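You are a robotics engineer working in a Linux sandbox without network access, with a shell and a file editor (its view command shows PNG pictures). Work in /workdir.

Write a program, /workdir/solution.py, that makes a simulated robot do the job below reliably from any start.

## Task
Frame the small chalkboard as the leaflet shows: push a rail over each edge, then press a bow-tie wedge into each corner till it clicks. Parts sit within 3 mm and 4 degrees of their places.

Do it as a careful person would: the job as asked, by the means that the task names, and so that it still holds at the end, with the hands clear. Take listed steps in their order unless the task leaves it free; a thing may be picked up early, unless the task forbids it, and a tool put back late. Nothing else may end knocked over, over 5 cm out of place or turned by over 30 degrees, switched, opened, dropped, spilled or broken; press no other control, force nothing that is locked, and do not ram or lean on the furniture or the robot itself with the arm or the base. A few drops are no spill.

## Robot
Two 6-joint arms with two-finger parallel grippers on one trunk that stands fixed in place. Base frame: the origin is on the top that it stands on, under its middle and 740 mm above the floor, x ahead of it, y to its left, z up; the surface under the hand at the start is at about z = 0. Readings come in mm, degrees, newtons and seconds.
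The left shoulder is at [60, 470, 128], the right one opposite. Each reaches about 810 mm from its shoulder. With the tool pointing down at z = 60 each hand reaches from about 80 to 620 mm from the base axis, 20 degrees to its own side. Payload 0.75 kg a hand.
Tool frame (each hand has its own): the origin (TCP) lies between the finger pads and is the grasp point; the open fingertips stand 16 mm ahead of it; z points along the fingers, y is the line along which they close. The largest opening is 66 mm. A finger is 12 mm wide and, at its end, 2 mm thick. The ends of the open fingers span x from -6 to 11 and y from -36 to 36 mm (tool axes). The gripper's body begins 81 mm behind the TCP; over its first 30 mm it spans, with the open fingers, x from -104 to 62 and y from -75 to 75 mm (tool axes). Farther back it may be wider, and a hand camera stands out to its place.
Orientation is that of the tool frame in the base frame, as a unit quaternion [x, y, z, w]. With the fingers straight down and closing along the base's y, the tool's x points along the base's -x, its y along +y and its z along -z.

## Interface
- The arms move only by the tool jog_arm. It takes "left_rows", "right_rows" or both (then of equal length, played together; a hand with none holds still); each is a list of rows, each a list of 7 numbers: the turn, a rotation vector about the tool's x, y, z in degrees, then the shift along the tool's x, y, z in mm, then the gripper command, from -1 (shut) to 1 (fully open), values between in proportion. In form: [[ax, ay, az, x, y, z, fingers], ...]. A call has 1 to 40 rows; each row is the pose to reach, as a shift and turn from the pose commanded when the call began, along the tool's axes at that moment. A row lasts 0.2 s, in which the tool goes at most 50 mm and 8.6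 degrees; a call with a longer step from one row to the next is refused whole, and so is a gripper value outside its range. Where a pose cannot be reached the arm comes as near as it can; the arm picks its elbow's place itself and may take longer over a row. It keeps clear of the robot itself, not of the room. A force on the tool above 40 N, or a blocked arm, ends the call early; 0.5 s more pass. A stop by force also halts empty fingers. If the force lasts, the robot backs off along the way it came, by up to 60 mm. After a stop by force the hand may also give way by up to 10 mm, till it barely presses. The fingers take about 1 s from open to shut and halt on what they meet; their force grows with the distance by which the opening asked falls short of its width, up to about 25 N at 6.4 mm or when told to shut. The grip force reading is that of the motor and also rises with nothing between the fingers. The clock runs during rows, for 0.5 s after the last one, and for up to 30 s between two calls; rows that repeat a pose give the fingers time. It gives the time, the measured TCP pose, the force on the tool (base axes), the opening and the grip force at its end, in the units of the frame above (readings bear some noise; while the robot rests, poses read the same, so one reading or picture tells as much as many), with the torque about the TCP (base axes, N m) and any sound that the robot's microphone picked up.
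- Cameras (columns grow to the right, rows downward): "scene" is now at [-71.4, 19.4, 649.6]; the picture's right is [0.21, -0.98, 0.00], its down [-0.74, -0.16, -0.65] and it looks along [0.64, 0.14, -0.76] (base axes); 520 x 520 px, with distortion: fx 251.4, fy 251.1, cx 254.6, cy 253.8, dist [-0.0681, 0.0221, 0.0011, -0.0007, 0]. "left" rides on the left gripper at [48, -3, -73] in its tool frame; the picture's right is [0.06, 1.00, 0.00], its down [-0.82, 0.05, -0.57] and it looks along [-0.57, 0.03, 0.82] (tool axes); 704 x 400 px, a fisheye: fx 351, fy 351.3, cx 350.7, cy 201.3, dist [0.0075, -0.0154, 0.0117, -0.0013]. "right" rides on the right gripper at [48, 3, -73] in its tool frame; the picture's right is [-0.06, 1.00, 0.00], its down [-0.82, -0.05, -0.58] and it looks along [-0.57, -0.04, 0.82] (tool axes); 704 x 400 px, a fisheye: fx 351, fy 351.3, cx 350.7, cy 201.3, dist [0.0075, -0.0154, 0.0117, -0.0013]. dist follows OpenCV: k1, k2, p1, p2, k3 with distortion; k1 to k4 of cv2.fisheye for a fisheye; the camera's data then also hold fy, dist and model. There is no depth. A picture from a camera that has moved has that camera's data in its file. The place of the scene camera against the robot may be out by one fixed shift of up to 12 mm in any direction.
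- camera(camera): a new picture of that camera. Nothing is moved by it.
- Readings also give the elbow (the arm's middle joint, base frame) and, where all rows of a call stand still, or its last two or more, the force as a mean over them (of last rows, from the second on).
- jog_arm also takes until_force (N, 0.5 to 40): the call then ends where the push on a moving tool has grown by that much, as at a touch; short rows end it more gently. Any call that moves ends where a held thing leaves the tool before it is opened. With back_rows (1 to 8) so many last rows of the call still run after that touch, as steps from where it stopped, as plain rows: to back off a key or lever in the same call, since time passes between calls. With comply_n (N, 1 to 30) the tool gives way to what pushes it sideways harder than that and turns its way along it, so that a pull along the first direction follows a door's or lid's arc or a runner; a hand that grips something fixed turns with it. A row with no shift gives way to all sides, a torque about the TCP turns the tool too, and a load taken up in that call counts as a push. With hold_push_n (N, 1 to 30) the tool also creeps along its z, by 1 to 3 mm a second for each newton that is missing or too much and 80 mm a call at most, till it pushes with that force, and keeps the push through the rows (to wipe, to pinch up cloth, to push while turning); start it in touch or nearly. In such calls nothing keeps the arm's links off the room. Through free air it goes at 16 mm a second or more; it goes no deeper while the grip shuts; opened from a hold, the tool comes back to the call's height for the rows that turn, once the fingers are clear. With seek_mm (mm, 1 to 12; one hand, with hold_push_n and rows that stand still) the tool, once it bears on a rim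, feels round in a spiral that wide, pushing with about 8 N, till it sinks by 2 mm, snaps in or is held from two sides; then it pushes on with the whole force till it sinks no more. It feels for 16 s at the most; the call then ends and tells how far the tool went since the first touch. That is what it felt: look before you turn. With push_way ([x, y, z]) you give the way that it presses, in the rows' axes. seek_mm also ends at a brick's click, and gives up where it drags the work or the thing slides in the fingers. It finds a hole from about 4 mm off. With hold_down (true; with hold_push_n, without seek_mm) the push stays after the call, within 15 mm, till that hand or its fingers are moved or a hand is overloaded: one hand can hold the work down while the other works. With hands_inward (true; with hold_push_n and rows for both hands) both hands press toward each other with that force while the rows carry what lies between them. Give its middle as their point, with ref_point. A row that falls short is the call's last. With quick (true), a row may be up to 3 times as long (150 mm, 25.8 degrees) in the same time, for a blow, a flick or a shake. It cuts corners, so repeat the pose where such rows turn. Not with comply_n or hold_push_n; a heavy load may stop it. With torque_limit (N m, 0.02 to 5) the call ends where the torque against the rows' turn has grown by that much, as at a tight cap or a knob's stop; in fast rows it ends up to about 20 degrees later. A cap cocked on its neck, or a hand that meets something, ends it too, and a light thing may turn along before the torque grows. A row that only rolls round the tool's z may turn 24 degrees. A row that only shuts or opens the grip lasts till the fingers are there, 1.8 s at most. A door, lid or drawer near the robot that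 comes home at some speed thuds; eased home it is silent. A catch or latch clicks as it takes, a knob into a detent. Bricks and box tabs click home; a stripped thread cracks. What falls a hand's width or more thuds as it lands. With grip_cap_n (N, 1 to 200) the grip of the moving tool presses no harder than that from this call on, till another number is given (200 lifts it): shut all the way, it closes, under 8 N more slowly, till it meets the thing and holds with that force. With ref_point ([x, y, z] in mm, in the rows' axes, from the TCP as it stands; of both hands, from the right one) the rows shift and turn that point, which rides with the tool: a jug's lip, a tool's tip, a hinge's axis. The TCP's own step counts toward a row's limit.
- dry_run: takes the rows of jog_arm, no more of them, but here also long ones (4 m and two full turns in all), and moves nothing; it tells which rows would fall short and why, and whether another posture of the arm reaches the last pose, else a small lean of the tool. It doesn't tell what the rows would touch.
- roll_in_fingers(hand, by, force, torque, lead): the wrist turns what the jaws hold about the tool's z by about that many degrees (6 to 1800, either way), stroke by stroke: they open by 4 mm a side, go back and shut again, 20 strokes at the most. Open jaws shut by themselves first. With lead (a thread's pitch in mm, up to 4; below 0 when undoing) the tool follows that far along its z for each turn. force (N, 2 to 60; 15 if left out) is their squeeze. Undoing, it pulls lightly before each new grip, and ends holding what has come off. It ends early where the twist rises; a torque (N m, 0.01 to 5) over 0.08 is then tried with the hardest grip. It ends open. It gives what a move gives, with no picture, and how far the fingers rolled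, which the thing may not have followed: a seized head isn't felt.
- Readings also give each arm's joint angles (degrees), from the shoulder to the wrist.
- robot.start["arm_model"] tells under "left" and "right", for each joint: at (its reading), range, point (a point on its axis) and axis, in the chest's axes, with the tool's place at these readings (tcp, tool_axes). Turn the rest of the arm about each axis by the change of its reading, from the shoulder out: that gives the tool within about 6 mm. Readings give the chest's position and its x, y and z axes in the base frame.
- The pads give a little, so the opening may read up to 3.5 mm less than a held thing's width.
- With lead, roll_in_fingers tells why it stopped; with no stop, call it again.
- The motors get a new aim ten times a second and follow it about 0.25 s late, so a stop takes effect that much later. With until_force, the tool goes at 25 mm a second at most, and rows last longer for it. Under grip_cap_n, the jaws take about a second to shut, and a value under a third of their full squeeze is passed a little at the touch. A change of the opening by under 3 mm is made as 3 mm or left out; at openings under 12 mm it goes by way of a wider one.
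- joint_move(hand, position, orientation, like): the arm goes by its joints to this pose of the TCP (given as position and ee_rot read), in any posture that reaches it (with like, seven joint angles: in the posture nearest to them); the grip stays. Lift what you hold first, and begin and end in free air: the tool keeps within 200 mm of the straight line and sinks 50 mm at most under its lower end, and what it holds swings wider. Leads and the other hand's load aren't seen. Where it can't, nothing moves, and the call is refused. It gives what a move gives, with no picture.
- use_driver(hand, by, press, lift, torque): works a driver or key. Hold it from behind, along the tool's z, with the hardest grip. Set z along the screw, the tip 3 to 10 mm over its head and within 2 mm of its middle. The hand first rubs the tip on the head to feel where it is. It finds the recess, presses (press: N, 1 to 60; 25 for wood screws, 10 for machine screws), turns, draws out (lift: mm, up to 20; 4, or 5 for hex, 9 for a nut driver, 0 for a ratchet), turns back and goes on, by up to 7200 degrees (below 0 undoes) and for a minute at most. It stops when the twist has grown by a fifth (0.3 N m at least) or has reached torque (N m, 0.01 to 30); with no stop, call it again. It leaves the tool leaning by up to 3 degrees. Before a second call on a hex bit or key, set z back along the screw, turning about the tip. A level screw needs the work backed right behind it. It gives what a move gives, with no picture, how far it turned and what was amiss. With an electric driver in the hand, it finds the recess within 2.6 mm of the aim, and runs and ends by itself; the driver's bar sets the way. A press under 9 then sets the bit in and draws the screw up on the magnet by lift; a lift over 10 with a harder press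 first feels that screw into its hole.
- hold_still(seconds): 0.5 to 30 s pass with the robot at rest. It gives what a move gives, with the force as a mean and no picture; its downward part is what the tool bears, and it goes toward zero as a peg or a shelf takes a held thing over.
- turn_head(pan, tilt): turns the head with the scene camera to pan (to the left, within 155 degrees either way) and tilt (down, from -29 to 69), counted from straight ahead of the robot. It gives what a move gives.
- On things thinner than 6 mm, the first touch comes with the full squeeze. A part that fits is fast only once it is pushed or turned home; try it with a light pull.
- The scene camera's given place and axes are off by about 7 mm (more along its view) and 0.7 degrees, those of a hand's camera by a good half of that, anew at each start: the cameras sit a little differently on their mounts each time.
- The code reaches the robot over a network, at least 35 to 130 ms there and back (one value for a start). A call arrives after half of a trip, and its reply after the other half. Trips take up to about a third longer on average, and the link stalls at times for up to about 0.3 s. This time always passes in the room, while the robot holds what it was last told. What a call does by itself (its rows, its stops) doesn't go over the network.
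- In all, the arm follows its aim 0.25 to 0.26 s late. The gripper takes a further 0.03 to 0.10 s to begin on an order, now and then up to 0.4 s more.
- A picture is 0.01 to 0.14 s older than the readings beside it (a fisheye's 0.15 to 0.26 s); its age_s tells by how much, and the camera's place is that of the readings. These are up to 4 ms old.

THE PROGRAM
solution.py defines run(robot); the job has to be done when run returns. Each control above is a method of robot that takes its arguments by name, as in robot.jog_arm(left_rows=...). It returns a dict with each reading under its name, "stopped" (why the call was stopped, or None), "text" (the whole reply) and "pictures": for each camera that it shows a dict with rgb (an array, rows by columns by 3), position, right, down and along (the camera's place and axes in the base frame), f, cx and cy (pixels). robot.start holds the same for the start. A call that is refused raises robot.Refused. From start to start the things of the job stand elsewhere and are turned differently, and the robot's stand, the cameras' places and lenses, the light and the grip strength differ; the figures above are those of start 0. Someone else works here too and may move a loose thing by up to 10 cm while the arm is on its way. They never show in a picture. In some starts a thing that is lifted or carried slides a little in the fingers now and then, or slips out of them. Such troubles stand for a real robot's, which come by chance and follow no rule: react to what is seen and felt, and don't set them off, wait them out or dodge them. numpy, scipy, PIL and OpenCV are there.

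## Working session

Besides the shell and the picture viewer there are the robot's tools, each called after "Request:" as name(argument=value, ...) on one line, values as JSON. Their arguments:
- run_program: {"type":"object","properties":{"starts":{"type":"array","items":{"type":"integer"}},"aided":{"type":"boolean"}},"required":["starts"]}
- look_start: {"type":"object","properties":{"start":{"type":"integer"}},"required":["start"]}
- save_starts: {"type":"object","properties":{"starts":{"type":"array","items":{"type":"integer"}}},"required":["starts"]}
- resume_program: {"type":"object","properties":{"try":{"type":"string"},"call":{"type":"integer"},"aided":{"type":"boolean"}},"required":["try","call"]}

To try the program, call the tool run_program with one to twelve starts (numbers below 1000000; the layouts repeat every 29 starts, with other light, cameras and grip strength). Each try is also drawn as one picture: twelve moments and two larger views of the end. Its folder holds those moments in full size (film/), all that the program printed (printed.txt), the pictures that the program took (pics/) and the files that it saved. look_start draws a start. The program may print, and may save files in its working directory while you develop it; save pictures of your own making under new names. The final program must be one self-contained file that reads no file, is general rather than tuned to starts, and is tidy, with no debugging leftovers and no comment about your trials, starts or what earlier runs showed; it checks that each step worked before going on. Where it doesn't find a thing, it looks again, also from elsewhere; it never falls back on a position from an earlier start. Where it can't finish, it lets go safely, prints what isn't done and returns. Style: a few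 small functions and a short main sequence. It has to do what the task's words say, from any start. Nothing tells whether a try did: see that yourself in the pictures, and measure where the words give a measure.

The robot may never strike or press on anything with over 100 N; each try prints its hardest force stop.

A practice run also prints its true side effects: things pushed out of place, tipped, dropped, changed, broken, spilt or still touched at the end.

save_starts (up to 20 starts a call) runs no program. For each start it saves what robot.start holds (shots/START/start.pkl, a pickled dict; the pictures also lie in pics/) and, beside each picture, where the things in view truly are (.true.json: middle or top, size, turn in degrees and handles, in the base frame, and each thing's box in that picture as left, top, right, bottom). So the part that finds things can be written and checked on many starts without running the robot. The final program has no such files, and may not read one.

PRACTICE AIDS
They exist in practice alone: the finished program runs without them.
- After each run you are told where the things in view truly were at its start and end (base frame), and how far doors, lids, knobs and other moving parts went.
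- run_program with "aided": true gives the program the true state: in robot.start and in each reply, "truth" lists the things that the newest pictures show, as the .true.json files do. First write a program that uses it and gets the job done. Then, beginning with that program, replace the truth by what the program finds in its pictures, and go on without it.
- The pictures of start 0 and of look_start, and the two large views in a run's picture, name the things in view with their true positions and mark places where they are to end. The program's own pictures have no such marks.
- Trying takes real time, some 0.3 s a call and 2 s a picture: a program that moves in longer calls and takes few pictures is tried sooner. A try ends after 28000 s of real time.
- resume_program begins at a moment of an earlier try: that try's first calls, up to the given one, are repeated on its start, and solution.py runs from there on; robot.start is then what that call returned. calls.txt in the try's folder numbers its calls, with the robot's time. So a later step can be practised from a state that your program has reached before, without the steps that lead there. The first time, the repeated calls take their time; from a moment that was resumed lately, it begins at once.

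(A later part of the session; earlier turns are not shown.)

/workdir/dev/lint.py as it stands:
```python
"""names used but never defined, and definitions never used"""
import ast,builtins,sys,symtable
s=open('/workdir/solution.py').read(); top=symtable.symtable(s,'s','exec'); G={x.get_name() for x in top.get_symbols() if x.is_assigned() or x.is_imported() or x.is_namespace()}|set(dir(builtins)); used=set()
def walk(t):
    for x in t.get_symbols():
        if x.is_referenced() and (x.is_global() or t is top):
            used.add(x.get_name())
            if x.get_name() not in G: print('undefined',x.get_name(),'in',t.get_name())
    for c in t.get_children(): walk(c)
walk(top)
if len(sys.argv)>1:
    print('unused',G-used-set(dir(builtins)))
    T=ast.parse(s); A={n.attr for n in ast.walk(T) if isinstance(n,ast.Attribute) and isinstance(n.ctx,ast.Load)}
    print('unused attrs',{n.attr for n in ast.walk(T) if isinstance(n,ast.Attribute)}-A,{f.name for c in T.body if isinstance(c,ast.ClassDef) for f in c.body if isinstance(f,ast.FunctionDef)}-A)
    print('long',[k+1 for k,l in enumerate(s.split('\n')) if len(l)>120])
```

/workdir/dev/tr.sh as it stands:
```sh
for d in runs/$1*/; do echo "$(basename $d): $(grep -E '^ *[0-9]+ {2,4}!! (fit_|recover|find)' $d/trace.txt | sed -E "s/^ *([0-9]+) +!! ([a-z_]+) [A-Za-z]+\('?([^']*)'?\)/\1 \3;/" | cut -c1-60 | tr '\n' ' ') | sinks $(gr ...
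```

```bash
cd /workdir; bash dev/tr.sh 071; python dev/lint.py 1 | head
```

```text
071_start100:  | sinks 4.4 -0.7 4.7 2.3 5.3 
071_start71: 450 the rails do not meet in a corner;  | sinks 6.2 -0.8 -0.8 5.3 2.6 -1.1 4.1 
071_start80:  | sinks 5.1 5.0 4.9 4.3 
071_start86: 87 a part is not where it was;  | sinks 5.3 4.5 4.3 3.7 
071_start92:  | sinks 3.4 4.2 0.4 3.8 4.7 
071_start93:  | sinks 4.2 6.0 1.8 2.9 3.9 
071_start94:  | sinks 4.4 4.5 -0.5 -0.1 4.3 4.2 
071_start95: 32 a part is not where it was; 256 a rail did not go over its edge;  | sinks 6.0 3.3 -3.0 2.3 5.0 
071_start96: 99 a part slipped out of the fingers; 295 a part slipped out of the fingers;  | sinks 4.9 4.7 3.8 3.6 
071_start97: 368 the rails do not meet in a corner;  | sinks 5.0 -0.8 -0.9 2.7 3.0 3.5 
071_start98:  | sinks 4.6 5.7 4.2 4.2 
071_start99:  | sinks 4.7 5.0 2.9 4.3 
undefined LAST in measure
undefined ENDFIT in measure
undefined LAST in ms
undefined LAST in lm
undefined SNAP in unsnap
unused {'go_on', 'RAIL_PROFILE', 'truth', 'WORLD', 'run'}
unused attrs set() {'__getattr__', '__init__'}
long [1654, 1655, 1663, 1665, 1683, 1686, 1690, 1691, 1693, 1697, 1702, 1703, 1710, 1714, 1732, 1741, 1754, 1766, 1793]
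```

View /workdir/runs/071_start96/film.png

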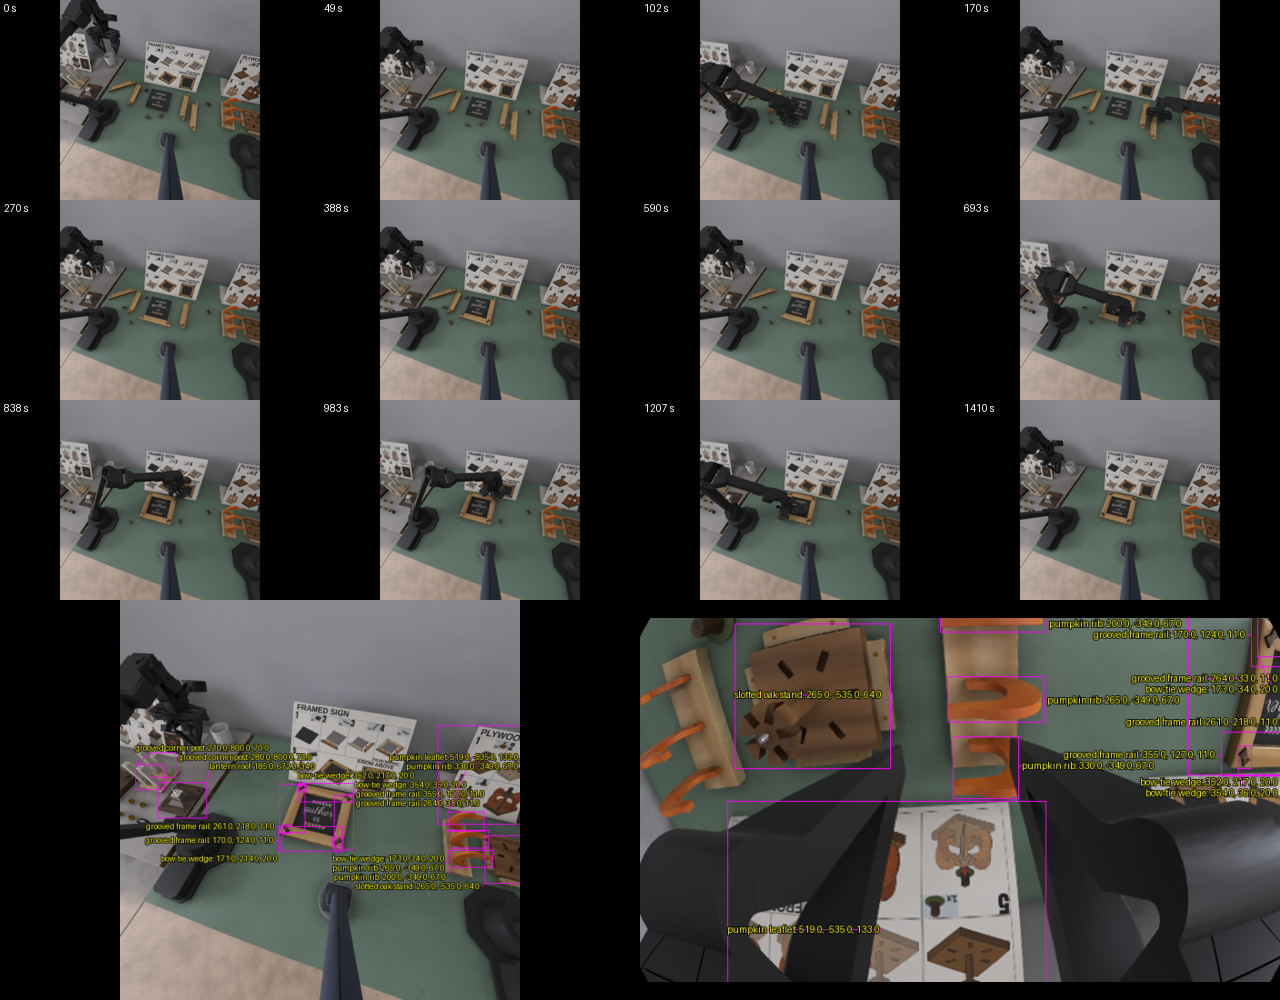

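Request:
run_program(starts=[101,102,103,104,105,106,107,108,109,110,111,112])

```text
start 101: the program ran to its end; ended at 1935 s after 937 calls; force stops 0; side effects: none; picture: runs/072_start101/film.png
truly, at the start (base frame, mm): grooved frame rail middle [300.0, 372.0, 11.0], turned -176.0 degrees; grooved frame rail middle [373.0, -46.0, 11.0], turned 2.0 degrees; grooved frame rail middle [284.0, -119.0, 11.0], turned -2.0 degrees; grooved frame rail middle [298.0, 282.0, 11.0], turned 177.0 degrees; bow-tie wedge middle [468.0, 353.0, 7.0], turned 3.0 degrees; bow-tie wedge middle [191.0, 451.0, 7.0], turned -97.0 degrees; bow-tie wedge middle [507.0, -139.0, 7.0], turned 157.0 degrees; bow-tie wedge middle [361.0, -235.0, 7.0], turned 22.0 degrees; small lettered chalkboard middle [360.0, 125.0, 8.0], turned -90.0 degrees; frame leaflet middle [602.0, 119.0, 133.0], turned -89.0 degrees; pumpkin rib middle [300.0, -349.0, 67.0], turned 90.0 degrees; pumpkin rib middle [365.0, -349.0, 67.0], turned 90.0 degrees; pumpkin rib middle [430.0, -349.0, 67.0], turned 90.0 degrees
truly, at the end (base frame, mm): grooved frame rail middle [357.0, 218.0, 11.0], turned -179.0 degrees; grooved frame rail middle [359.0, 34.0, 11.0], turned 1.0 degrees; grooved frame rail middle [266.0, 125.0, 11.0], turned -89.0 degrees; grooved frame rail middle [450.0, 127.0, 11.0], turned 91.0 degrees; bow-tie wedge middle [268.0, 35.0, 20.0], turned -90.0 degrees; bow-tie wedge middle [449.0, 37.0, 20.0], turned -180.0 degrees; bow-tie wedge middle [447.0, 217.0, 20.0], turned -90.0 degrees; bow-tie wedge middle [267.0, 215.0, 20.0], turned -180.0 degrees; pumpkin rib middle [300.0, -349.0, 67.0], turned 90.0 degrees; pumpkin rib middle [365.0, -349.0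, 67.0], turned 90.0 degrees; pumpkin rib middle [430.0, -349.0, 67.0], turned 90.0 degrees; slotted oak stand middle [365.0, -535.0, 64.0], turned -90.0 degrees; lantern roof middle [285.0, 672.0, 34.0], turned -88.0 degrees; carrying ring middle [150.0, 730.0, 24.0], turned -60.0 degrees; grooved corner post middle [310.0, 800.0, 70.0], turned 0.0 degrees; grooved corner post middle [380.0, 800.0, 70.0], turned 90.0 degrees
The chalkboard is framed.
cpu 51.466364779 calls 937 pics 131

start 102: the program ran to its end; ended at 1137 s after 650 calls; force stops 0; side effects: none; picture: runs/072_start102/film.png
truly, at the start (base frame, mm): grooved frame rail middle [292.0, 434.0, 11.0], turned 0.0 degrees; grooved frame rail middle [133.0, 138.0, 11.0], turned 79.0 degrees; grooved frame rail middle [185.0, -77.0, 11.0], turned -27.0 degrees; grooved frame rail middle [276.0, 352.0, 11.0], turned 170.0 degrees; bow-tie wedge middle [367.0, 559.0, 7.0], turned 114.0 degrees; bow-tie wedge middle [197.0, 512.0, 7.0], turned -101.0 degrees; bow-tie wedge middle [460.0, -121.0, 7.0], turned 63.0 degrees; bow-tie wedge middle [374.0, 22.0, 7.0], turned 145.0 degrees; small lettered chalkboard middle [310.0, 175.0, 8.0], turned -90.0 degrees; pumpkin rib middle [315.0, -299.0, 67.0], turned 90.0 degrees; pumpkin rib middle [250.0, -299.0, 67.0], turned 90.0 degrees; pumpkin rib middle [380.0, -299.0, 67.0], turned 90.0 degrees; frame leaflet middle [542.0, 194.0, 133.0], turned -92.0 degrees; lantern roof middle [235.0, 722.0, 34.0], turned -88.0 degrees
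truly, at the end (base frame, mm): grooved frame rail middle [307.0, 268.0, 11.0], turned -178.0 degrees; grooved frame rail middle [217.0, 174.0, 11.0], turned -88.0 degrees; grooved frame rail middle [312.0, 84.0, 11.0], turned 1.0 degrees; grooved frame rail middle [402.0, 178.0, 11.0], turned 91.0 degrees; bow-tie wedge middle [402.0, 88.0, 20.0], turned 2.0 degrees; bow-tie wedge middle [222.0, 84.0, 20.0], turned 91.0 degrees; bow-tie wedge middle [217.0, 263.0, 20.0], turned -179.0 degrees; bow-tie wedge middle [397.0, 268.0, 20.0], turned -88.0 degrees; pumpkin rib middle [250.0, -299.0, 67.0], turned 90.0 degrees; pumpkin rib middle [315.0, -299.0, 67.0], turned 90.0 degrees; pumpkin rib middle [380.0, -299.0, 67.0], turned 90.0 degrees; slotted oak stand middle [315.0, -485.0, 64.0], turned -90.0 degrees; lantern roof middle [235.0, 722.0, 34.0], turned -88.0 degrees; pumpkin leaflet middle [569.0, -485.0, 133.0], turned -90.0 degrees; grooved corner post middle [260.0, 850.0, 70.0], turned 0.0 degrees; carrying ring middle [100.0, 780.0, 24.0], turned -60.0 degrees
The chalkboard is framed.
cpu 34.132597459 calls 650 pics 101

start 103: the program ran to its end; ended at 1651 s after 922 calls; force stops 0; side effects: none; picture: runs/072_start103/film.png
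truly, at the start (base frame, mm): grooved frame rail middle [360.0, 380.0, 11.0], turned 180.0 degrees; grooved frame rail middle [323.0, -18.0, 11.0], turned 174.0 degrees; grooved frame rail middle [381.0, -121.0, 11.0], turned -10.0 degrees; grooved frame rail middle [380.0, 288.0, 11.0], turned -21.0 degrees; bow-tie wedge middle [203.0, 447.0, 7.0], turned 95.0 degrees; bow-tie wedge middle [424.0, 476.0, 7.0], turned -82.0 degrees; bow-tie wedge middle [296.0, -222.0, 7.0], turned -122.0 degrees; bow-tie wedge middle [566.0, -127.0, 7.0], turned -173.0 degrees; small lettered chalkboard middle [360.0, 125.0, 8.0], turned -90.0 degrees; pumpkin rib middle [300.0, -349.0, 67.0], turned 90.0 degrees; pumpkin rib middle [365.0, -349.0, 67.0], turned 90.0 degrees; frame leaflet middle [611.0, 119.0, 133.0], turned -89.0 degrees; pumpkin rib middle [430.0, -349.0, 67.0], turned 90.0 degrees
truly, at the end (base frame, mm): grooved frame rail middle [364.0, 219.0, 11.0], turned -180.0 degrees; grooved frame rail middle [272.0, 127.0, 11.0], turned -90.0 degrees; grooved frame rail middle [364.0, 35.0, 11.0], turned 0.0 degrees; grooved frame rail middle [457.0, 127.0, 11.0], turned 90.0 degrees; bow-tie wedge middle [274.0, 37.0, 20.0], turned -90.0 degrees; bow-tie wedge middle [454.0, 37.0, 20.0], turned -180.0 degrees; bow-tie wedge middle [274.0, 217.0, 20.0], turned 0.0 degrees; bow-tie wedge middle [455.0, 217.0, 20.0], turned -90.0 degrees; pumpkin rib middle [300.0, -349.0, 67.0], turned 90.0 degrees; pumpkin rib middle [365.0, -349.0, 67.0], turned 90.0 degrees; pumpkin rib middle [430.0, -349.0, 67.0], turned 90.0 degrees; slotted oak stand middle [365.0, -535.0, 64.0], turned -90.0 degrees; lantern roof middle [285.0, 672.0, 34.0], turned -88.0 degrees;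 carrying ring middle [150.0, 730.0, 24.0], turned -60.0 degrees; grooved corner post middle [310.0, 800.0, 70.0], turned 0.0 degrees; grooved corner post middle [380.0, 800.0, 70.0], turned 90.0 degrees
The chalkboard is framed.
cpu 48.535896375 calls 922 pics 119

start 104: the program ran to its end; ended at 1045 s after 580 calls; force stops 0; side effects: none; picture: runs/072_start104/film.png
truly, at the start (base frame, mm): grooved frame rail middle [327.0, 376.0, 11.0], turned 177.0 degrees; grooved frame rail middle [307.0, -3.0, 11.0], turned -173.0 degrees; grooved frame rail middle [338.0, -107.0, 11.0], turned -16.0 degrees; grooved frame rail middle [336.0, 318.0, 11.0], turned -180.0 degrees; bow-tie wedge middle [179.0, 159.0, 7.0], turned 72.0 degrees; bow-tie wedge middle [322.0, 446.0, 7.0], turned -35.0 degrees; bow-tie wedge middle [530.0, -89.0, 7.0], turned 88.0 degrees; bow-tie wedge middle [345.0, -277.0, 7.0], turned -168.0 degrees; small lettered chalkboard middle [360.0, 125.0, 8.0], turned -90.0 degrees; pumpkin rib middle [365.0, -349.0, 67.0], turned 90.0 degrees; pumpkin rib middle [300.0, -349.0, 67.0], turned 90.0 degrees; pumpkin rib middle [430.0, -349.0, 67.0], turned 90.0 degrees; frame leaflet middle [598.0, 184.0, 133.0], turned -93.0 degrees
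truly, at the end (base frame, mm): grooved frame rail middle [358.0, 216.0, 11.0], turned -180.0 degrees; grooved frame rail middle [267.0, 124.0, 11.0], turned -89.0 degrees; grooved frame rail middle [360.0, 32.0, 11.0], turned 0.0 degrees; grooved frame rail middle [451.0, 124.0, 11.0], turned 91.0 degrees; bow-tie wedge middle [450.0, 34.0, 20.0], turned 180.0 degrees; bow-tie wedge middle [270.0, 34.0, 20.0], turned -90.0 degrees; bow-tie wedge middle [448.0, 214.0, 20.0], turned 90.0 degrees; bow-tie wedge middle [268.0, 214.0, 20.0], turned 0.0 degrees; pumpkin rib middle [300.0, -349.0, 67.0], turned 90.0 degrees; pumpkin rib middle [365.0, -349.0, 67.0], turned 90.0 degrees; pumpkin rib middle [430.0, -349.0, 67.0], turned 90.0 degrees; slotted oak stand middle [365.0, -535.0, 64.0], turned -90.0 degrees; lantern roof middle [285.0, 672.0, 34.0], turned -88.0 degrees; carrying ring middle [150.0, 730.0, 24.0], turned -60.0 degrees; grooved corner post middle [310.0, 800.0, 70.0], turned 0.0 degrees; grooved corner post middle [380.0, 800.0, 70.0], turned 90.0 degrees
The chalkboard is framed.
cpu 30.234262508 calls 580 pics 84

start 105: the program ran to its end; ended at 1461 s after 792 calls; force stops 0; side effects: none; picture: runs/072_start105/film.png
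truly, at the start (base frame, mm): grooved frame rail middle [348.0, 401.0, 11.0], turned -172.0 degrees; grooved frame rail middle [297.0, -24.0, 11.0], turned -4.0 degrees; grooved frame rail middle [351.0, -112.0, 11.0], turned 4.0 degrees; grooved frame rail middle [279.0, 274.0, 11.0], turned 173.0 degrees; bow-tie wedge middle [331.0, 474.0, 7.0], turned 83.0 degrees; bow-tie wedge middle [451.0, 492.0, 7.0], turned -87.0 degrees; bow-tie wedge middle [290.0, -221.0, 7.0], turned -119.0 degrees; bow-tie wedge middle [228.0, 60.0, 7.0], turned 65.0 degrees; small lettered chalkboard middle [360.0, 125.0, 8.0], turned -90.0 degrees; frame leaflet middle [591.0, 212.0, 133.0], turned -93.0 degrees; pumpkin rib middle [365.0, -349.0, 67.0], turned 90.0 degrees; pumpkin rib middle [300.0, -349.0, 67.0], turned 90.0 degrees; pumpkin rib middle [430.0, -349.0, 67.0], turned 90.0 degrees; lantern roof middle [285.0, 672.0, 34.0], turned -88.0 degrees
truly, at the end (base frame, mm): grooved frame rail middle [363.0, 213.0, 11.0], turned 179.0 degrees; grooved frame rail middle [270.0, 121.0, 11.0], turned -90.0 degrees; grooved frame rail middle [362.0, 29.0, 11.0], turned -1.0 degrees; grooved frame rail middle [454.0, 120.0, 11.0], turned 90.0 degrees; bow-tie wedge middle [272.0, 31.0, 20.0], turned -90.0 degrees; bow-tie wedge middle [452.0, 30.0, 20.0], turned 179.0 degrees; bow-tie wedge middle [272.0, 211.0, 20.0], turned 0.0 degrees; bow-tie wedge middle [452.0, 210.0, 20.0], turned 89.0 degrees; pumpkin rib middle [300.0, -349.0, 67.0], turned 90.0 degrees; pumpkin rib middle [365.0, -349.0, 67.0], turned 90.0 degrees; pumpkin rib middle [430.0, -349.0, 67.0], turned 90.0 degrees; slotted oak stand middle [365.0, -535.0, 64.0], turned -90.0 degrees; lantern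 roof middle [285.0, 672.0, 34.0], turned -88.0 degrees; carrying ring middle [150.0, 730.0, 24.0], turned -60.0 degrees; grooved corner post middle [310.0, 800.0, 70.0], turned 0.0 degrees; grooved corner post middle [380.0, 800.0, 70.0], turned 90.0 degrees
The chalkboard is framed.
cpu 41.543377585 calls 792 pics 119

start 106: the program ran to its end; ended at 1872 s after 982 calls; force stops 0; side effects: none; picture: runs/072_start106/film.png
truly, at the start (base frame, mm): grooved frame rail middle [221.0, 284.0, 11.0], turned -172.0 degrees; grooved frame rail middle [177.0, -63.0, 11.0], turned -1.0 degrees; grooved frame rail middle [164.0, -160.0, 11.0], turned 0.0 degrees; grooved frame rail middle [112.0, 125.0, 11.0], turned 96.0 degrees; bow-tie wedge middle [337.0, 492.0, 7.0], turned -53.0 degrees; bow-tie wedge middle [379.0, 246.0, 7.0], turned 124.0 degrees; bow-tie wedge middle [372.0, -216.0, 7.0], turned 61.0 degrees; bow-tie wedge middle [241.0, -250.0, 7.0], turned 128.0 degrees; pumpkin leaflet middle [519.0, -535.0, 133.0], turned -90.0 degrees; pumpkin rib middle [330.0, -349.0, 67.0], turned 90.0 degrees; pumpkin rib middle [265.0, -349.0, 67.0], turned 90.0 degrees; slotted oak stand middle [265.0, -535.0, 64.0], turned -90.0 degrees; pumpkin rib middle [200.0, -349.0, 67.0], turned 90.0 degrees; small lettered chalkboard middle [260.0, 125.0, 8.0], turned -90.0 degrees; frame leaflet middle [518.0, 96.0, 133.0], turned -90.0 degrees; mug middle [535.0, 685.0, 48.0], turned 60.0 degrees
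truly, at the end (base frame, mm): grooved frame rail middle [261.0, 218.0, 11.0], turned -180.0 degrees; grooved frame rail middle [354.0, 126.0, 11.0], turned 91.0 degrees; grooved frame rail middle [263.0, 34.0, 11.0], turned 0.0 degrees; grooved frame rail middle [170.0, 125.0, 11.0], turned -89.0 degrees; bow-tie wedge middle [173.0, 35.0, 20.0], turned 90.0 degrees; bow-tie wedge middle [353.0, 36.0, 20.0], turned 0.0 degrees; bow-tie wedge middle [351.0, 216.0, 20.0], turned -89.0 degrees; bow-tie wedge middle [171.0, 215.0, 20.0], turned -180.0 degrees; pumpkin rib middle [265.0, -349.0, 67.0], turned 90.0 degrees; pumpkin rib middle [200.0, -349.0, 67.0], turned 90.0 degrees; pumpkin rib middle [330.0, -349.0, 67.0], turned 90.0 degrees; slotted oak stand middle [265.0, -535.0, 64.0], turned -90.0 degrees; lantern roof middle [185.0, 672.0, 34.0], turned -88.0 degrees; pumpkin leaflet middle [519.0, -535.0, 133.0], turned -90.0 degrees; grooved corner post middle [280.0, 800.0, 70.0], turned 90.0 degrees; grooved corner post middle [210.0, 800.0, 70.0], turned 0.0 degrees
The chalkboard is framed.
cpu 46.192611991 calls 982 pics 134

start 107: the program ran to its end; ended at 1174 s after 671 calls; force stops 0; side effects: none; picture: runs/072_start107/film.png
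truly, at the start (base frame, mm): grooved frame rail middle [314.0, 424.0, 11.0], turned -179.0 degrees; grooved frame rail middle [274.0, 14.0, 11.0], turned -18.0 degrees; grooved frame rail middle [318.0, -90.0, 11.0], turned -5.0 degrees; grooved frame rail middle [264.0, 347.0, 11.0], turned -177.0 degrees; bow-tie wedge middle [278.0, 507.0, 7.0], turned 110.0 degrees; bow-tie wedge middle [426.0, 504.0, 7.0], turned 34.0 degrees; bow-tie wedge middle [488.0, -126.0, 7.0], turned 66.0 degrees; bow-tie wedge middle [203.0, -174.0, 7.0], turned -20.0 degrees; slotted oak stand middle [315.0, -485.0, 64.0], turned -90.0 degrees; pumpkin leaflet middle [569.0, -485.0, 133.0], turned -90.0 degrees; pumpkin rib middle [380.0, -299.0, 67.0], turned 90.0 degrees; pumpkin rib middle [315.0, -299.0, 67.0], turned 90.0 degrees; pumpkin rib middle [250.0, -299.0, 67.0], turned 90.0 degrees; small lettered chalkboard middle [310.0, 175.0, 8.0], turned -90.0 degrees; frame leaflet middle [544.0, 127.0, 133.0], turned -91.0 degrees
truly, at the end (base frame, mm): grooved frame rail middle [311.0, 267.0, 11.0], turned -180.0 degrees; grooved frame rail middle [219.0, 175.0, 11.0], turned -90.0 degrees; grooved frame rail middle [312.0, 83.0, 11.0], turned 0.0 degrees; grooved frame rail middle [403.0, 175.0, 11.0], turned 90.0 degrees; bow-tie wedge middle [221.0, 85.0, 20.0], turned -90.0 degrees; bow-tie wedge middle [402.0, 85.0, 20.0], turned 180.0 degrees; bow-tie wedge middle [401.0, 265.0, 20.0], turned -90.0 degrees; bow-tie wedge middle [221.0, 265.0, 20.0], turned -180.0 degrees; pumpkin rib middle [250.0, -299.0, 67.0], turned 90.0 degrees; pumpkin rib middle [315.0, -299.0, 67.0], turned 90.0 degrees; pumpkin rib middle [380.0, -299.0, 67.0], turned 90.0 degrees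; slotted oak stand middle [315.0, -485.0, 64.0], turned -90.0 degrees; lantern roof middle [235.0, 722.0, 34.0], turned -88.0 degrees; pumpkin leaflet middle [569.0, -485.0, 133.0], turned -90.0 degrees; small lettered chalkboard middle [311.0, 174.0, 8.0], turned -90.0 degrees; grooved corner post middle [260.0, 850.0, 70.0], turned 0.0 degrees
The chalkboard is framed.
cpu 33.337376671 calls 671 pics 96

start 108: the program ran to its end; ended at 1381 s after 772 calls; force stops 0; side effects: none; picture: runs/072_start108/film.png
truly, at the start (base frame, mm): grooved frame rail middle [322.0, 368.0, 11.0], turned 33.0 degrees; grooved frame rail middle [339.0, -78.0, 11.0], turned 1.0 degrees; grooved frame rail middle [310.0, -130.0, 11.0], turned 0.0 degrees; grooved frame rail middle [345.0, -9.0, 11.0], turned -171.0 degrees; bow-tie wedge middle [154.0, 371.0, 7.0], turned 44.0 degrees; bow-tie wedge middle [349.0, 482.0, 7.0], turned -174.0 degrees; bow-tie wedge middle [253.0, -214.0, 7.0], turned 136.0 degrees; bow-tie wedge middle [317.0, -273.0, 7.0], turned -124.0 degrees; small lettered chalkboard middle [310.0, 125.0, 8.0], turned -90.0 degrees; frame leaflet middle [569.0, 125.0, 133.0], turned -90.0 degrees; pumpkin rib middle [315.0, -349.0, 67.0], turned 90.0 degrees; pumpkin rib middle [250.0, -349.0, 67.0], turned 90.0 degrees; pumpkin rib middle [380.0, -349.0, 67.0], turned 90.0 degrees
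truly, at the end (base frame, mm): grooved frame rail middle [308.0, 215.0, 11.0], turned -180.0 degrees; grooved frame rail middle [404.0, 126.0, 11.0], turned 90.0 degrees; grooved frame rail middle [217.0, 122.0, 11.0], turned -89.0 degrees; grooved frame rail middle [311.0, 31.0, 11.0], turned 0.0 degrees; bow-tie wedge middle [154.0, 371.0, 7.0], turned 44.0 degrees; bow-tie wedge middle [371.0, 101.0, 19.0], turned -67.0 degrees; bow-tie wedge middle [253.0, -214.0, 7.0], turned 136.0 degrees; bow-tie wedge middle [317.0, -273.0, 7.0], turned -124.0 degrees; pumpkin rib middle [250.0, -349.0, 67.0], turned 90.0 degrees; pumpkin rib middle [315.0, -349.0, 67.0], turned 90.0 degrees; pumpkin rib middle [380.0, -349.0, 67.0], turned 90.0 degrees; slotted oak stand middle [315.0, -535.0, 64.0], turned -90.0 degrees; lantern roof middle [235.0, 672.0, 34.0], turned -88.0 degrees; grooved corner post middle [260.0, 800.0, 70.0], turned 0.0 degrees; grooved corner post middle [330.0, 800.0, 70.0], turned 90.0 degrees; carrying ring middle [100.0, 730.0, 24.0], turned -60.0 degrees
Gave up: not all parts were found. Not done: press in wedge 1, press in wedge 2, press in wedge 3, press in wedge 4
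cpu 69.387081843 calls 772 pics 162

start 109: the program ran to its end; ended at 1257 s after 711 calls; force stops 0; side effects: none; picture: runs/072_start109/film.png
truly, at the start (base frame, mm): grooved frame rail middle [381.0, 467.0, 11.0], turned -164.0 degrees; grooved frame rail middle [308.0, 56.0, 11.0], turned -169.0 degrees; grooved frame rail middle [291.0, -66.0, 11.0], turned 179.0 degrees; grooved frame rail middle [394.0, 615.0, 11.0], turned -24.0 degrees; bow-tie wedge middle [415.0, 338.0, 7.0], turned -175.0 degrees; bow-tie wedge middle [347.0, 360.0, 7.0], turned 85.0 degrees; bow-tie wedge middle [227.0, -185.0, 7.0], turned 80.0 degrees; bow-tie wedge middle [466.0, 70.0, 7.0], turned 72.0 degrees; slotted oak stand middle [365.0, -435.0, 64.0], turned -90.0 degrees; pumpkin leaflet middle [619.0, -435.0, 133.0], turned -90.0 degrees; pumpkin rib middle [365.0, -249.0, 67.0], turned 90.0 degrees; pumpkin rib middle [430.0, -249.0, 67.0], turned 90.0 degrees; pumpkin rib middle [300.0, -249.0, 67.0], turned 90.0 degrees; small lettered chalkboard middle [360.0, 225.0, 8.0], turned -90.0 degrees; frame leaflet middle [619.0, 225.0, 133.0], turned -90.0 degrees; lantern roof middle [285.0, 772.0, 34.0], turned -88.0 degrees
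truly, at the end (base frame, mm): grooved frame rail middle [454.0, 227.0, 11.0], turned 91.0 degrees; grooved frame rail middle [363.0, 133.0, 11.0], turned 1.0 degrees; grooved frame rail middle [270.0, 223.0, 11.0], turned -89.0 degrees; grooved frame rail middle [360.0, 317.0, 11.0], turned -179.0 degrees; bow-tie wedge middle [273.0, 133.0, 20.0], turned 91.0 degrees; bow-tie wedge middle [453.0, 136.0, 20.0], turned 1.0 degrees; bow-tie wedge middle [270.0, 313.0, 20.0], turned -179.0 degrees; bow-tie wedge middle [450.0, 317.0, 20.0], turned 91.0 degrees; pumpkin rib middle [300.0, -249.0, 67.0], turned 90.0 degrees; pumpkin rib middle [365.0, -249.0, 67.0], turned 90.0 degrees; slotted oak stand middle [365.0, -435.0, 64.0], turned -90.0 degrees; pumpkin rib middle [430.0, -249.0, 67.0], turned 90.0 degrees; small lettered chalkboard middle [362.0, 224.0, 8.0], turned -89.0 degrees; lantern roof middle [285.0, 772.0, 34.0], turned -88.0 degrees; pumpkin leaflet middle [619.0, -435.0, 133.0], turned -90.0 degrees
The chalkboard is framed.
cpu 33.968582483 calls 711 pics 105

start 110: the program ran to its end; ended at 1994 s after 1114 calls; force stops 1, the hardest at 41 N; side effects: none; picture: runs/072_start110/film.png
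truly, at the start (base frame, mm): grooved frame rail middle [294.0, 386.0, 11.0], turned -168.0 degrees; grooved frame rail middle [372.0, -59.0, 11.0], turned -3.0 degrees; grooved frame rail middle [448.0, -156.0, 11.0], turned 160.0 degrees; grooved frame rail middle [269.0, 272.0, 11.0], turned -173.0 degrees; bow-tie wedge middle [426.0, 279.0, 7.0], turned -64.0 degrees; bow-tie wedge middle [367.0, 479.0, 7.0], turned 166.0 degrees; bow-tie wedge middle [383.0, 7.0, 7.0], turned -19.0 degrees; bow-tie wedge middle [213.0, -226.0, 7.0], turned -63.0 degrees; small lettered chalkboard middle [360.0, 125.0, 8.0], turned -90.0 degrees; frame leaflet middle [593.0, 238.0, 133.0], turned -93.0 degrees; pumpkin rib middle [300.0, -349.0, 67.0], turned 90.0 degrees; pumpkin rib middle [365.0, -349.0, 67.0], turned 90.0 degrees; pumpkin rib middle [430.0, -349.0, 67.0], turned 90.0 degrees
truly, at the end (base frame, mm): grooved frame rail middle [356.0, 218.0, 11.0], turned 180.0 degrees; grooved frame rail middle [354.0, 34.0, 11.0], turned 0.0 degrees; grooved frame rail middle [262.0, 126.0, 11.0], turned -90.0 degrees; grooved frame rail middle [448.0, 126.0, 11.0], turned 89.0 degrees; bow-tie wedge middle [264.0, 36.0, 20.0], turned 90.0 degrees; bow-tie wedge middle [444.0, 36.0, 20.0], turned -1.0 degrees; bow-tie wedge middle [341.0, 83.0, 17.0], turned -106.0 degrees; bow-tie wedge middle [213.0, -226.0, 7.0], turned -63.0 degrees; pumpkin rib middle [300.0, -349.0, 67.0], turned 90.0 degrees; pumpkin rib middle [365.0, -349.0, 67.0], turned 90.0 degrees; pumpkin rib middle [430.0, -349.0, 67.0], turned 90.0 degrees; slotted oak stand middle [365.0, -535.0, 64.0], turned -90.0 degrees; lantern roof middle [285.0, 672.0, 34.0], turned -88.0 degrees; carrying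 ring middle [150.0, 730.0, 24.0], turned -60.0 degrees; grooved corner post middle [310.0, 800.0, 70.0], turned 0.0 degrees; grooved corner post middle [380.0, 800.0, 70.0], turned 90.0 degrees
Gave up: not all parts were found. Not done: press in wedge 3, press in wedge 4
cpu 71.667178047 calls 1114 pics 195

start 111: the program ran to its end; ended at 1099 s after 650 calls; force stops 0; side effects: none; picture: runs/072_start111/film.png
truly, at the start (base frame, mm): grooved frame rail middle [402.0, 408.0, 11.0], turned 3.0 degrees; grooved frame rail middle [347.0, -66.0, 11.0], turned 6.0 degrees; grooved frame rail middle [360.0, -130.0, 11.0], turned 0.0 degrees; grooved frame rail middle [305.0, 270.0, 11.0], turned -169.0 degrees; bow-tie wedge middle [181.0, 399.0, 7.0], turned -176.0 degrees; bow-tie wedge middle [505.0, 503.0, 7.0], turned 61.0 degrees; bow-tie wedge middle [241.0, -198.0, 7.0], turned 63.0 degrees; bow-tie wedge middle [203.0, 44.0, 7.0], turned 145.0 degrees; small lettered chalkboard middle [360.0, 125.0, 8.0], turned -90.0 degrees; frame leaflet middle [598.0, 68.0, 133.0], turned -95.0 degrees; pumpkin rib middle [300.0, -349.0, 67.0], turned 90.0 degrees; pumpkin rib middle [365.0, -349.0, 67.0], turned 90.0 degrees; pumpkin rib middle [430.0, -349.0, 67.0], turned 90.0 degrees; lantern roof middle [285.0, 672.0, 34.0], turned -88.0 degrees
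truly, at the end (base frame, mm): grooved frame rail middle [358.0, 219.0, 11.0], turned 180.0 degrees; grooved frame rail middle [450.0, 126.0, 11.0], turned 90.0 degrees; grooved frame rail middle [358.0, 35.0, 11.0], turned 0.0 degrees; grooved frame rail middle [266.0, 127.0, 11.0], turned -90.0 degrees; bow-tie wedge middle [268.0, 37.0, 20.0], turned 90.0 degrees; bow-tie wedge middle [448.0, 36.0, 20.0], turned 180.0 degrees; bow-tie wedge middle [268.0, 218.0, 20.0], turned 180.0 degrees; bow-tie wedge middle [449.0, 216.0, 20.0], turned 90.0 degrees; pumpkin rib middle [300.0, -349.0, 67.0], turned 90.0 degrees; pumpkin rib middle [365.0, -349.0, 67.0], turned 90.0 degrees; pumpkin rib middle [430.0, -349.0, 67.0], turned 90.0 degrees; slotted oak stand middle [365.0, -535.0, 64.0], turned -90.0 degrees; lantern roof middle [285.0, 672.0, 34.0], turned -88.0 degrees; carrying ring middle [150.0, 730.0, 24.0], turned -60.0 degrees; grooved corner post middle [310.0, 800.0, 70.0], turned 0.0 degrees; grooved corner post middle [380.0, 800.0, 70.0], turned 90.0 degrees
The chalkboard is framed.
cpu 34.649563829 calls 650 pics 105

start 112: the program ran to its end; ended at 1238 s after 680 calls; force stops 0; side effects: none; picture: runs/072_start112/film.png
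truly, at the start (base frame, mm): grooved frame rail middle [369.0, 396.0, 11.0], turned -170.0 degrees; grooved frame rail middle [312.0, -82.0, 11.0], turned 168.0 degrees; grooved frame rail middle [421.0, -188.0, 11.0], turned -167.0 degrees; grooved frame rail middle [377.0, 299.0, 11.0], turned 172.0 degrees; bow-tie wedge middle [365.0, 487.0, 7.0], turned 109.0 degrees; bow-tie wedge middle [540.0, 483.0, 7.0], turned 111.0 degrees; bow-tie wedge middle [243.0, 23.0, 7.0], turned 166.0 degrees; bow-tie wedge middle [237.0, 82.0, 7.0], turned 102.0 degrees; pumpkin rib middle [365.0, -349.0, 67.0], turned 90.0 degrees; pumpkin rib middle [430.0, -349.0, 67.0], turned 90.0 degrees; slotted oak stand middle [365.0, -535.0, 64.0], turned -90.0 degrees; pumpkin rib middle [300.0, -349.0, 67.0], turned 90.0 degrees; pumpkin leaflet middle [619.0, -535.0, 133.0], turned -90.0 degrees; small lettered chalkboard middle [360.0, 125.0, 8.0], turned -90.0 degrees; frame leaflet middle [614.0, 158.0, 133.0], turned -89.0 degrees; lantern roof middle [285.0, 672.0, 34.0], turned -88.0 degrees
truly, at the end (base frame, mm): grooved frame rail middle [365.0, 216.0, 11.0], turned 179.0 degrees; grooved frame rail middle [360.0, 32.0, 11.0], turned -1.0 degrees; grooved frame rail middle [270.0, 126.0, 11.0], turned -91.0 degrees; grooved frame rail middle [454.0, 122.0, 11.0], turned 89.0 degrees; bow-tie wedge middle [270.0, 36.0, 20.0], turned -92.0 degrees; bow-tie wedge middle [450.0, 31.0, 20.0], turned 179.0 degrees; bow-tie wedge middle [454.0, 212.0, 20.0], turned -92.0 degrees; bow-tie wedge middle [275.0, 216.0, 20.0], turned 179.0 degrees; pumpkin rib middle [300.0, -349.0, 67.0], turned 90.0 degrees; pumpkin rib middle [365.0, -349.0, 67.0], turned 90.0 degrees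; pumpkin rib middle [430.0, -349.0, 67.0], turned 90.0 degrees; slotted oak stand middle [365.0, -535.0, 64.0], turned -90.0 degrees; lantern roof middle [285.0, 672.0, 34.0], turned -88.0 degrees; carrying ring middle [150.0, 730.0, 24.0], turned -60.0 degrees; grooved corner post middle [310.0, 800.0, 70.0], turned 0.0 degrees; grooved corner post middle [380.0, 800.0, 70.0], turned 90.0 degrees
The chalkboard is framed.
cpu 32.372827789 calls 680 pics 89
```

```bash
cd /workdir; bash dev/tr.sh 072
```

```text
072_start101: 368 the rails do not meet in a corner; 529 a fallen part could not be laid flat;  | sinks 4.1 -0.7 4.7 4.6 3.7 
072_start102:  | sinks 4.4 4.9 4.6 4.0 
072_start103: 37 a part slipped out of the fingers; 57 a part is not where it was; 393 a part slipped in the fingers;  | sinks -1.4 -3.8 -3.7 1.3 -2.6 0.6 4.0 5.9 1.2 1.3 2.7 2.5 
072_start104:  | sinks 4.9 4.8 5.5 3.0 
072_start105: 617 a part slipped out of the fingers; 676 a part slipped out of the fingers;  | sinks 3.4 0.9 5.2 3.7 5.0 
072_start106: 607 a wedge did not click; 836 a part slipped out of the fingers;  | sinks 4.8 4.6 0.4 2.0 3.7 -1.0 -0.3 2.9 
072_start107:  | sinks 5.0 5.3 4.3 -0.5 3.7 
072_start108: 232 a part slipped out of the fingers; 253 a part is not where it was; 373 a part slipped out of the fingers; 430 not all parts were found; 464 not all parts were found; 498 not all parts were found; 532 not all parts were found; 566 not all parts were found; 600 not all parts were found; 634 not all parts were found; 668 not all parts were found; 702 not all parts were found; 736 not all parts were found; 770 not all parts were found;  | sinks 
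072_start109:  | sinks 4.5 4.9 5.2 -1.1 4.0 
072_start110: 32 a part is not where it was; 504 a part is not where it was; 510 a part is not where it was; 725 a part slipped out of the fingers; 772 not all parts were found; 806 not all parts were found; 840 not all parts were found; 874 not all parts were found; 908 not all parts were found; 942 not all parts were found; 976 not all parts were found; 1010 not all parts were found; 1044 not all parts were found; 1078 not all parts were found; 1112 not all parts were found;  | sinks 4.7 -0.9 -4.7 4.0 4.2 
072_start111:  | sinks 3.5 5.6 3.3 2.9 
072_start112: 398 the left hand does not get where it is to go;  | sinks 1.7 1.4 3.0 2.1 2.0 3.4 -1.4 4.0 
```

```bash
cd /workdir; awk '$1>=360 && $1<=400' runs/072_start108/trace.txt | cut -c1-220 | head -50; echo; awk '$1>=718 && $1<=742' runs/072_start110/trace.txt | cut -c1-220 | head -40; ls runs/072_start108/*.snap runs/072_start110/*.snap | xargs -n1 basename | tr '\n' ' '
```

```text
360        measure False [0.12 0.22 0.03]  W[345. 470.  48.] jit 0.01 0.00
360        measure True [0.88 0.78 0.97]  W[345.73 480.6   51.32] jit 0.02 0.01
360       -> False 0.3s
360      easiest <28> W[345.73 480.6   51.32] 16 14
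362       -> (left [-0.  -4.  22.4]y-90l0s0 [222.53  30.08 -43.79]) 0.0s
364      look left W[345.73 480.6   51.32]
365        measure True [0.95 0.89 1.  ]  W[345.69 480.55  51.39] jit 0.04 0.01
365       -> True 0.2s
365      grasp left [348.82 478.05  22.4 ] y-39l0s0 28 3
366        . move True z 42.4 miss [0.7  0.41 0.91] [-0.15  0.12  0.22] F [-0.6  0.8 -1.1]
367        . move True z 22.4 miss [ 1.07 -1.83  1.96] [-0.17 -0.2  -0.15] F [1.2 0.4 3. ]
368        . move True z 22.4 miss [ 1.18 -1.81  1.06] [-0.16 -0.2  -0.14] F [1.5 0.3 2.7]
372      load [0.84 1.   0.56] [-1.61  0.01  0.87 -0.02 -0.34  0.01] w 26.7
372    insert left 270 [222.53  30.08 -43.79]
372      carry left [222.53  30.08 -43.79] 22
373          # stopped in row 21 (left hand): the held thing left the tool; the commanded pose is now the measured one []
373        !! carry Trouble('a part slipped out of the fingers')
373      !! insert Trouble('a part slipped out of the fingers')
373    !! fit_wedge Trouble('a part slipped out of the fingers')
373  let_go right
373  let_go left
375  recover 
375    locate left W[229.64  45.44 -41.32]
379      measure True [0.95 0.   0.  ]  B[310.55 121.66   1.04] jit 0.09 0.02
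382      measure True [0.95 0.   0.  ]  B[310.57 121.63   1.05] jit 0.17 0.02
386      measure True [0.89 0.   0.  ]  B[310.52 121.57   1.05] jit 0.42 0.08
386     -> None 1.5s
387    locate right W[229.76  45.45 -41.3 ]
391      measure True [0.92 0.   0.  ]  B[310.68 121.5    1.07] jit 0.25 0.18
394      measure True [0.98 0.   0.  ]  B[310.66 121.44   1.05] jit 0.30 0.07
397      measure True [0.95 0.   0.  ]  B[310.72 121.47   1.06] jit 0.16 0.07
397     -> None 1.5s
397  fit_wedge  270
397    close_corner  270

718        measure True [1.   0.97 1.  ]  W[197.7  -11.08  89.97] jit 0.19 0.05
718       -> True 0.2s
718      grasp left [193.7  -11.07  22.4 ] y180l0s0 28 3
719        . move True z 42.4 miss [ 0.78  0.21 -0.63] [ 0.38 -0.33 -0.12] F [-0.1 -1.1 -1. ]
720        . move True z 22.4 miss [ 0.88 -1.61  0.61] [-0.2  -0.06 -0.01] F [ 0.  -2.5  1.8]
724      load [0.9 1.  0.5] [-1.23  0.03  2.04  0.02 -0.2  -0.04] w 26.6
724    insert left 90 [447.75 220.62 134.56]
724      carry left [447.75 220.62 134.56] 22
725          # stopped in row 17 (left hand): the held thing left the tool; the commanded pose is now the measured one []
725        !! carry Trouble('a part slipped out of the fingers')
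725      !! insert Trouble('a part slipped out of the fingers')
725    !! fit_wedge Trouble('a part slipped out of the fingers')
725  let_go right
725  let_go left
727  recover 
727    locate left W[445.95 219.54 134.59]
731      measure True [0.99 0.   0.  ]  B[356.65 130.84  -0.17] jit 0.02 0.02
734      measure True [0.91 0.   0.  ]  B[356.65 130.85  -0.17] jit 0.14 0.05
738      measure True [0.98 0.   0.  ]  B[356.64 130.85  -0.17] jit 0.05 0.07
738     -> None 1.4s
739    locate right W[445.95 219.54 134.58]
740     -> None 0.0s
740  fit_wedge  90
740    close_corner  90
144.snap 217.snap 24.snap 305.snap 90.snap 164.snap 219.snap 24.snap 271.snap 363.snap 681.snap 99.snap 
```

```bash
cd /workdir; awk '$1>=355 && $1<=580' runs/072_start101/trace.txt | grep -v -E '\. move|measure True|let_go|lined up|easiest|\. nudge' | cut -c1-200 | head -90
```

```text
364        . bow [0.2 0.0 29.3] F1 [0.9 -0.2 27.2] F2 [0.3 0.3 23.1] F0 [0.7 -0.2 21.7] F1 [0.7 -0.2 21.7] F3 [0.7 -0.3 21.7] F3 [0.8 -0.4 21.6] F9 s[1.2 -1.1 21.3] F10 [1.3 -1.3 21.4] F7 s[1.9 -2.4 2
365       -> -0.73 0.1s
366      carry left [454.94  32.03 224.6 ] 22
368        load [0.88 0.84 0.94] [-0.02 -0.01  0.16  0.03 -1.83 -0.05] w 26.8
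368         gaps [ 1.51 -1.03  1.27] [-0.66  2.52 -1.32] [-1.35  0.78  1.1 ] [-1.91  0.08 -1.05] share 1.00
368      !! insert Trouble('the rails do not meet in a corner')
368    !! fit_wedge Trouble('the rails do not meet in a corner')
371    set_down left [294.93 373.41  26.99] y91l10s0
372        # stopped in row 6 (left hand): the held thing left the tool; the commanded pose is now the measured one []
372      !! set_down Trouble('a part slipped out of the fingers')
374  recover 
374    locate left W[293.78 372.02   1.54]
381      measure False [0. 0. 0.]  B[364.86 122.87  -0.21] jit 0.00 0.00
385     -> ([[-1.0, 0.01, -0.03], [0.01, 1.0, -0.06], [0.02, -0.06, -1.0]], array([290.82, 411.24,  13.59])) 1.4s
385    lay_flat left W[293.72 372.03   1.53] y-1l-1s-4 [290.82 411.24  13.59]
390      grasp left [290.98 406.03  21.78] y89l32s1 28
397      set_down left [264.71 376.7   20.68] y60l-34s0
399        release left
401    locate left W[261.86 371.01 150.14]
412     -> ([[-0.88, -0.01, 0.48], [0.48, -0.02, 0.88], [0.0, 1.0, 0.02]], array([258.  , 363.28,   8.76])) 1.4s
412    lay_flat left W[261.77 371.03 150.12] y-29l-0s89 [258.   363.28   8.76]
416      grasp left [266.88 379.57  19.85] y62l-32s0 28
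423      set_down left [294.   373.76  24.5 ] y-90l32s0
425        release left
427    locate left W[294.62 372.33   0.07]
434      measure False [0. 0. 0.]  B[364.83 122.9   -0.2 ] jit 0.00 0.00
438     -> ([[-1.0, 0.0, 0.03], [-0.0, 1.0, -0.04], [-0.03, -0.04, -1.0]], array([294.98, 372.66,  12.65])) 1.4s
438    lay_flat left W[294.6  372.33   0.07] y0l1s-2 [294.98 372.66  12.65]
443      grasp left [294.77 367.6   20.83] y91l32s-1 28
450      set_down left [264.47 376.27  21.62] y60l-31s0
452        release left
454    locate left W[260.75 370.97 149.41]
465     -> ([[-0.86, -0.01, 0.51], [0.51, -0.05, 0.86], [0.01, 1.0, 0.05]], array([257.93, 365.15,   8.84])) 1.5s
465    lay_flat left W[260.77 370.97 149.41] y-31l-1s87 [257.93 365.15   8.84]
469      grasp left [267.59 380.99  20.12] y60l-32s1 28
475      set_down left [294.   373.34  24.63] y-90l30s0
477        release left
479    locate left W[294.1  371.26   0.69]
486      measure False [0. 0. 0.]  B[364.86 122.89  -0.2 ] jit 0.00 0.00
490     -> ([[-1.0, 0.0, -0.03], [0.0, 1.0, -0.07], [0.03, -0.07, -1.0]], array([294.1 , 373.13,  12.88])) 1.5s
490    lay_flat left W[294.09 371.26   0.69] y-0l-2s-4 [294.1  373.13  12.88]
494      grasp left [294.16 361.11  16.84] y-91l-32s-2 28
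500      set_down left [261.38 370.93  25.22] y-120l34s0
502        release left
504    locate left W[261.89 371.61 149.78]
515     -> ([[-0.87, -0.02, 0.49], [0.49, -0.04, 0.87], [0.01, 1.0, 0.05]], array([259.02, 364.08,   8.77])) 1.5s
515    lay_flat left W[261.88 371.61 149.77] y-29l-0s87 [259.02 364.08   8.77]
519      grasp left [268.13 380.24  20.05] y61l-32s0 28
525      set_down left [294.   373.35  24.62] y-90l30s-0
527        release left
529    !! recover Trouble('a fallen part could not be laid flat')
531  recover 
531    locate left W[295.64 372.09   0.14]
538      measure False [0. 0. 0.]  B[364.85 122.89  -0.2 ] jit 0.00 0.00
542     -> ([[1.0, 0.01, 0.02], [0.01, -1.0, -0.02], [0.02, 0.02, -1.0]], array([294.32, 372.82,  12.52])) 1.4s
542    lay_flat left W[295.61 372.08   0.13] y-180l-1s1 [294.32 372.82  12.52]
546      grasp left [294.15 377.45  20.7 ] y-90l32s1 28
554      set_down left [264.8  376.86  20.9 ] y60l-34s-0
556          # stopped in row 7 (left hand): the force on the tool changed by as much as was asked; the commanded pose now lies on the row's line, as far along as the tool got []
556        release left
558    locate left W[261.87 370.63 150.79]
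569     -> ([[-0.86, -0.01, 0.51], [0.51, -0.04, 0.86], [0.01, 1.0, 0.04]], array([258.27, 364.08,   8.56])) 1.4s
569    lay_flat left W[261.88 370.64 150.79] y-30l-1s88 [258.27 364.08   8.56]
573      grasp left [267.74 380.04  19.76] y60l-32s1 28
579      set_down left [294.   373.51  24.58] y-90l31s-0
```

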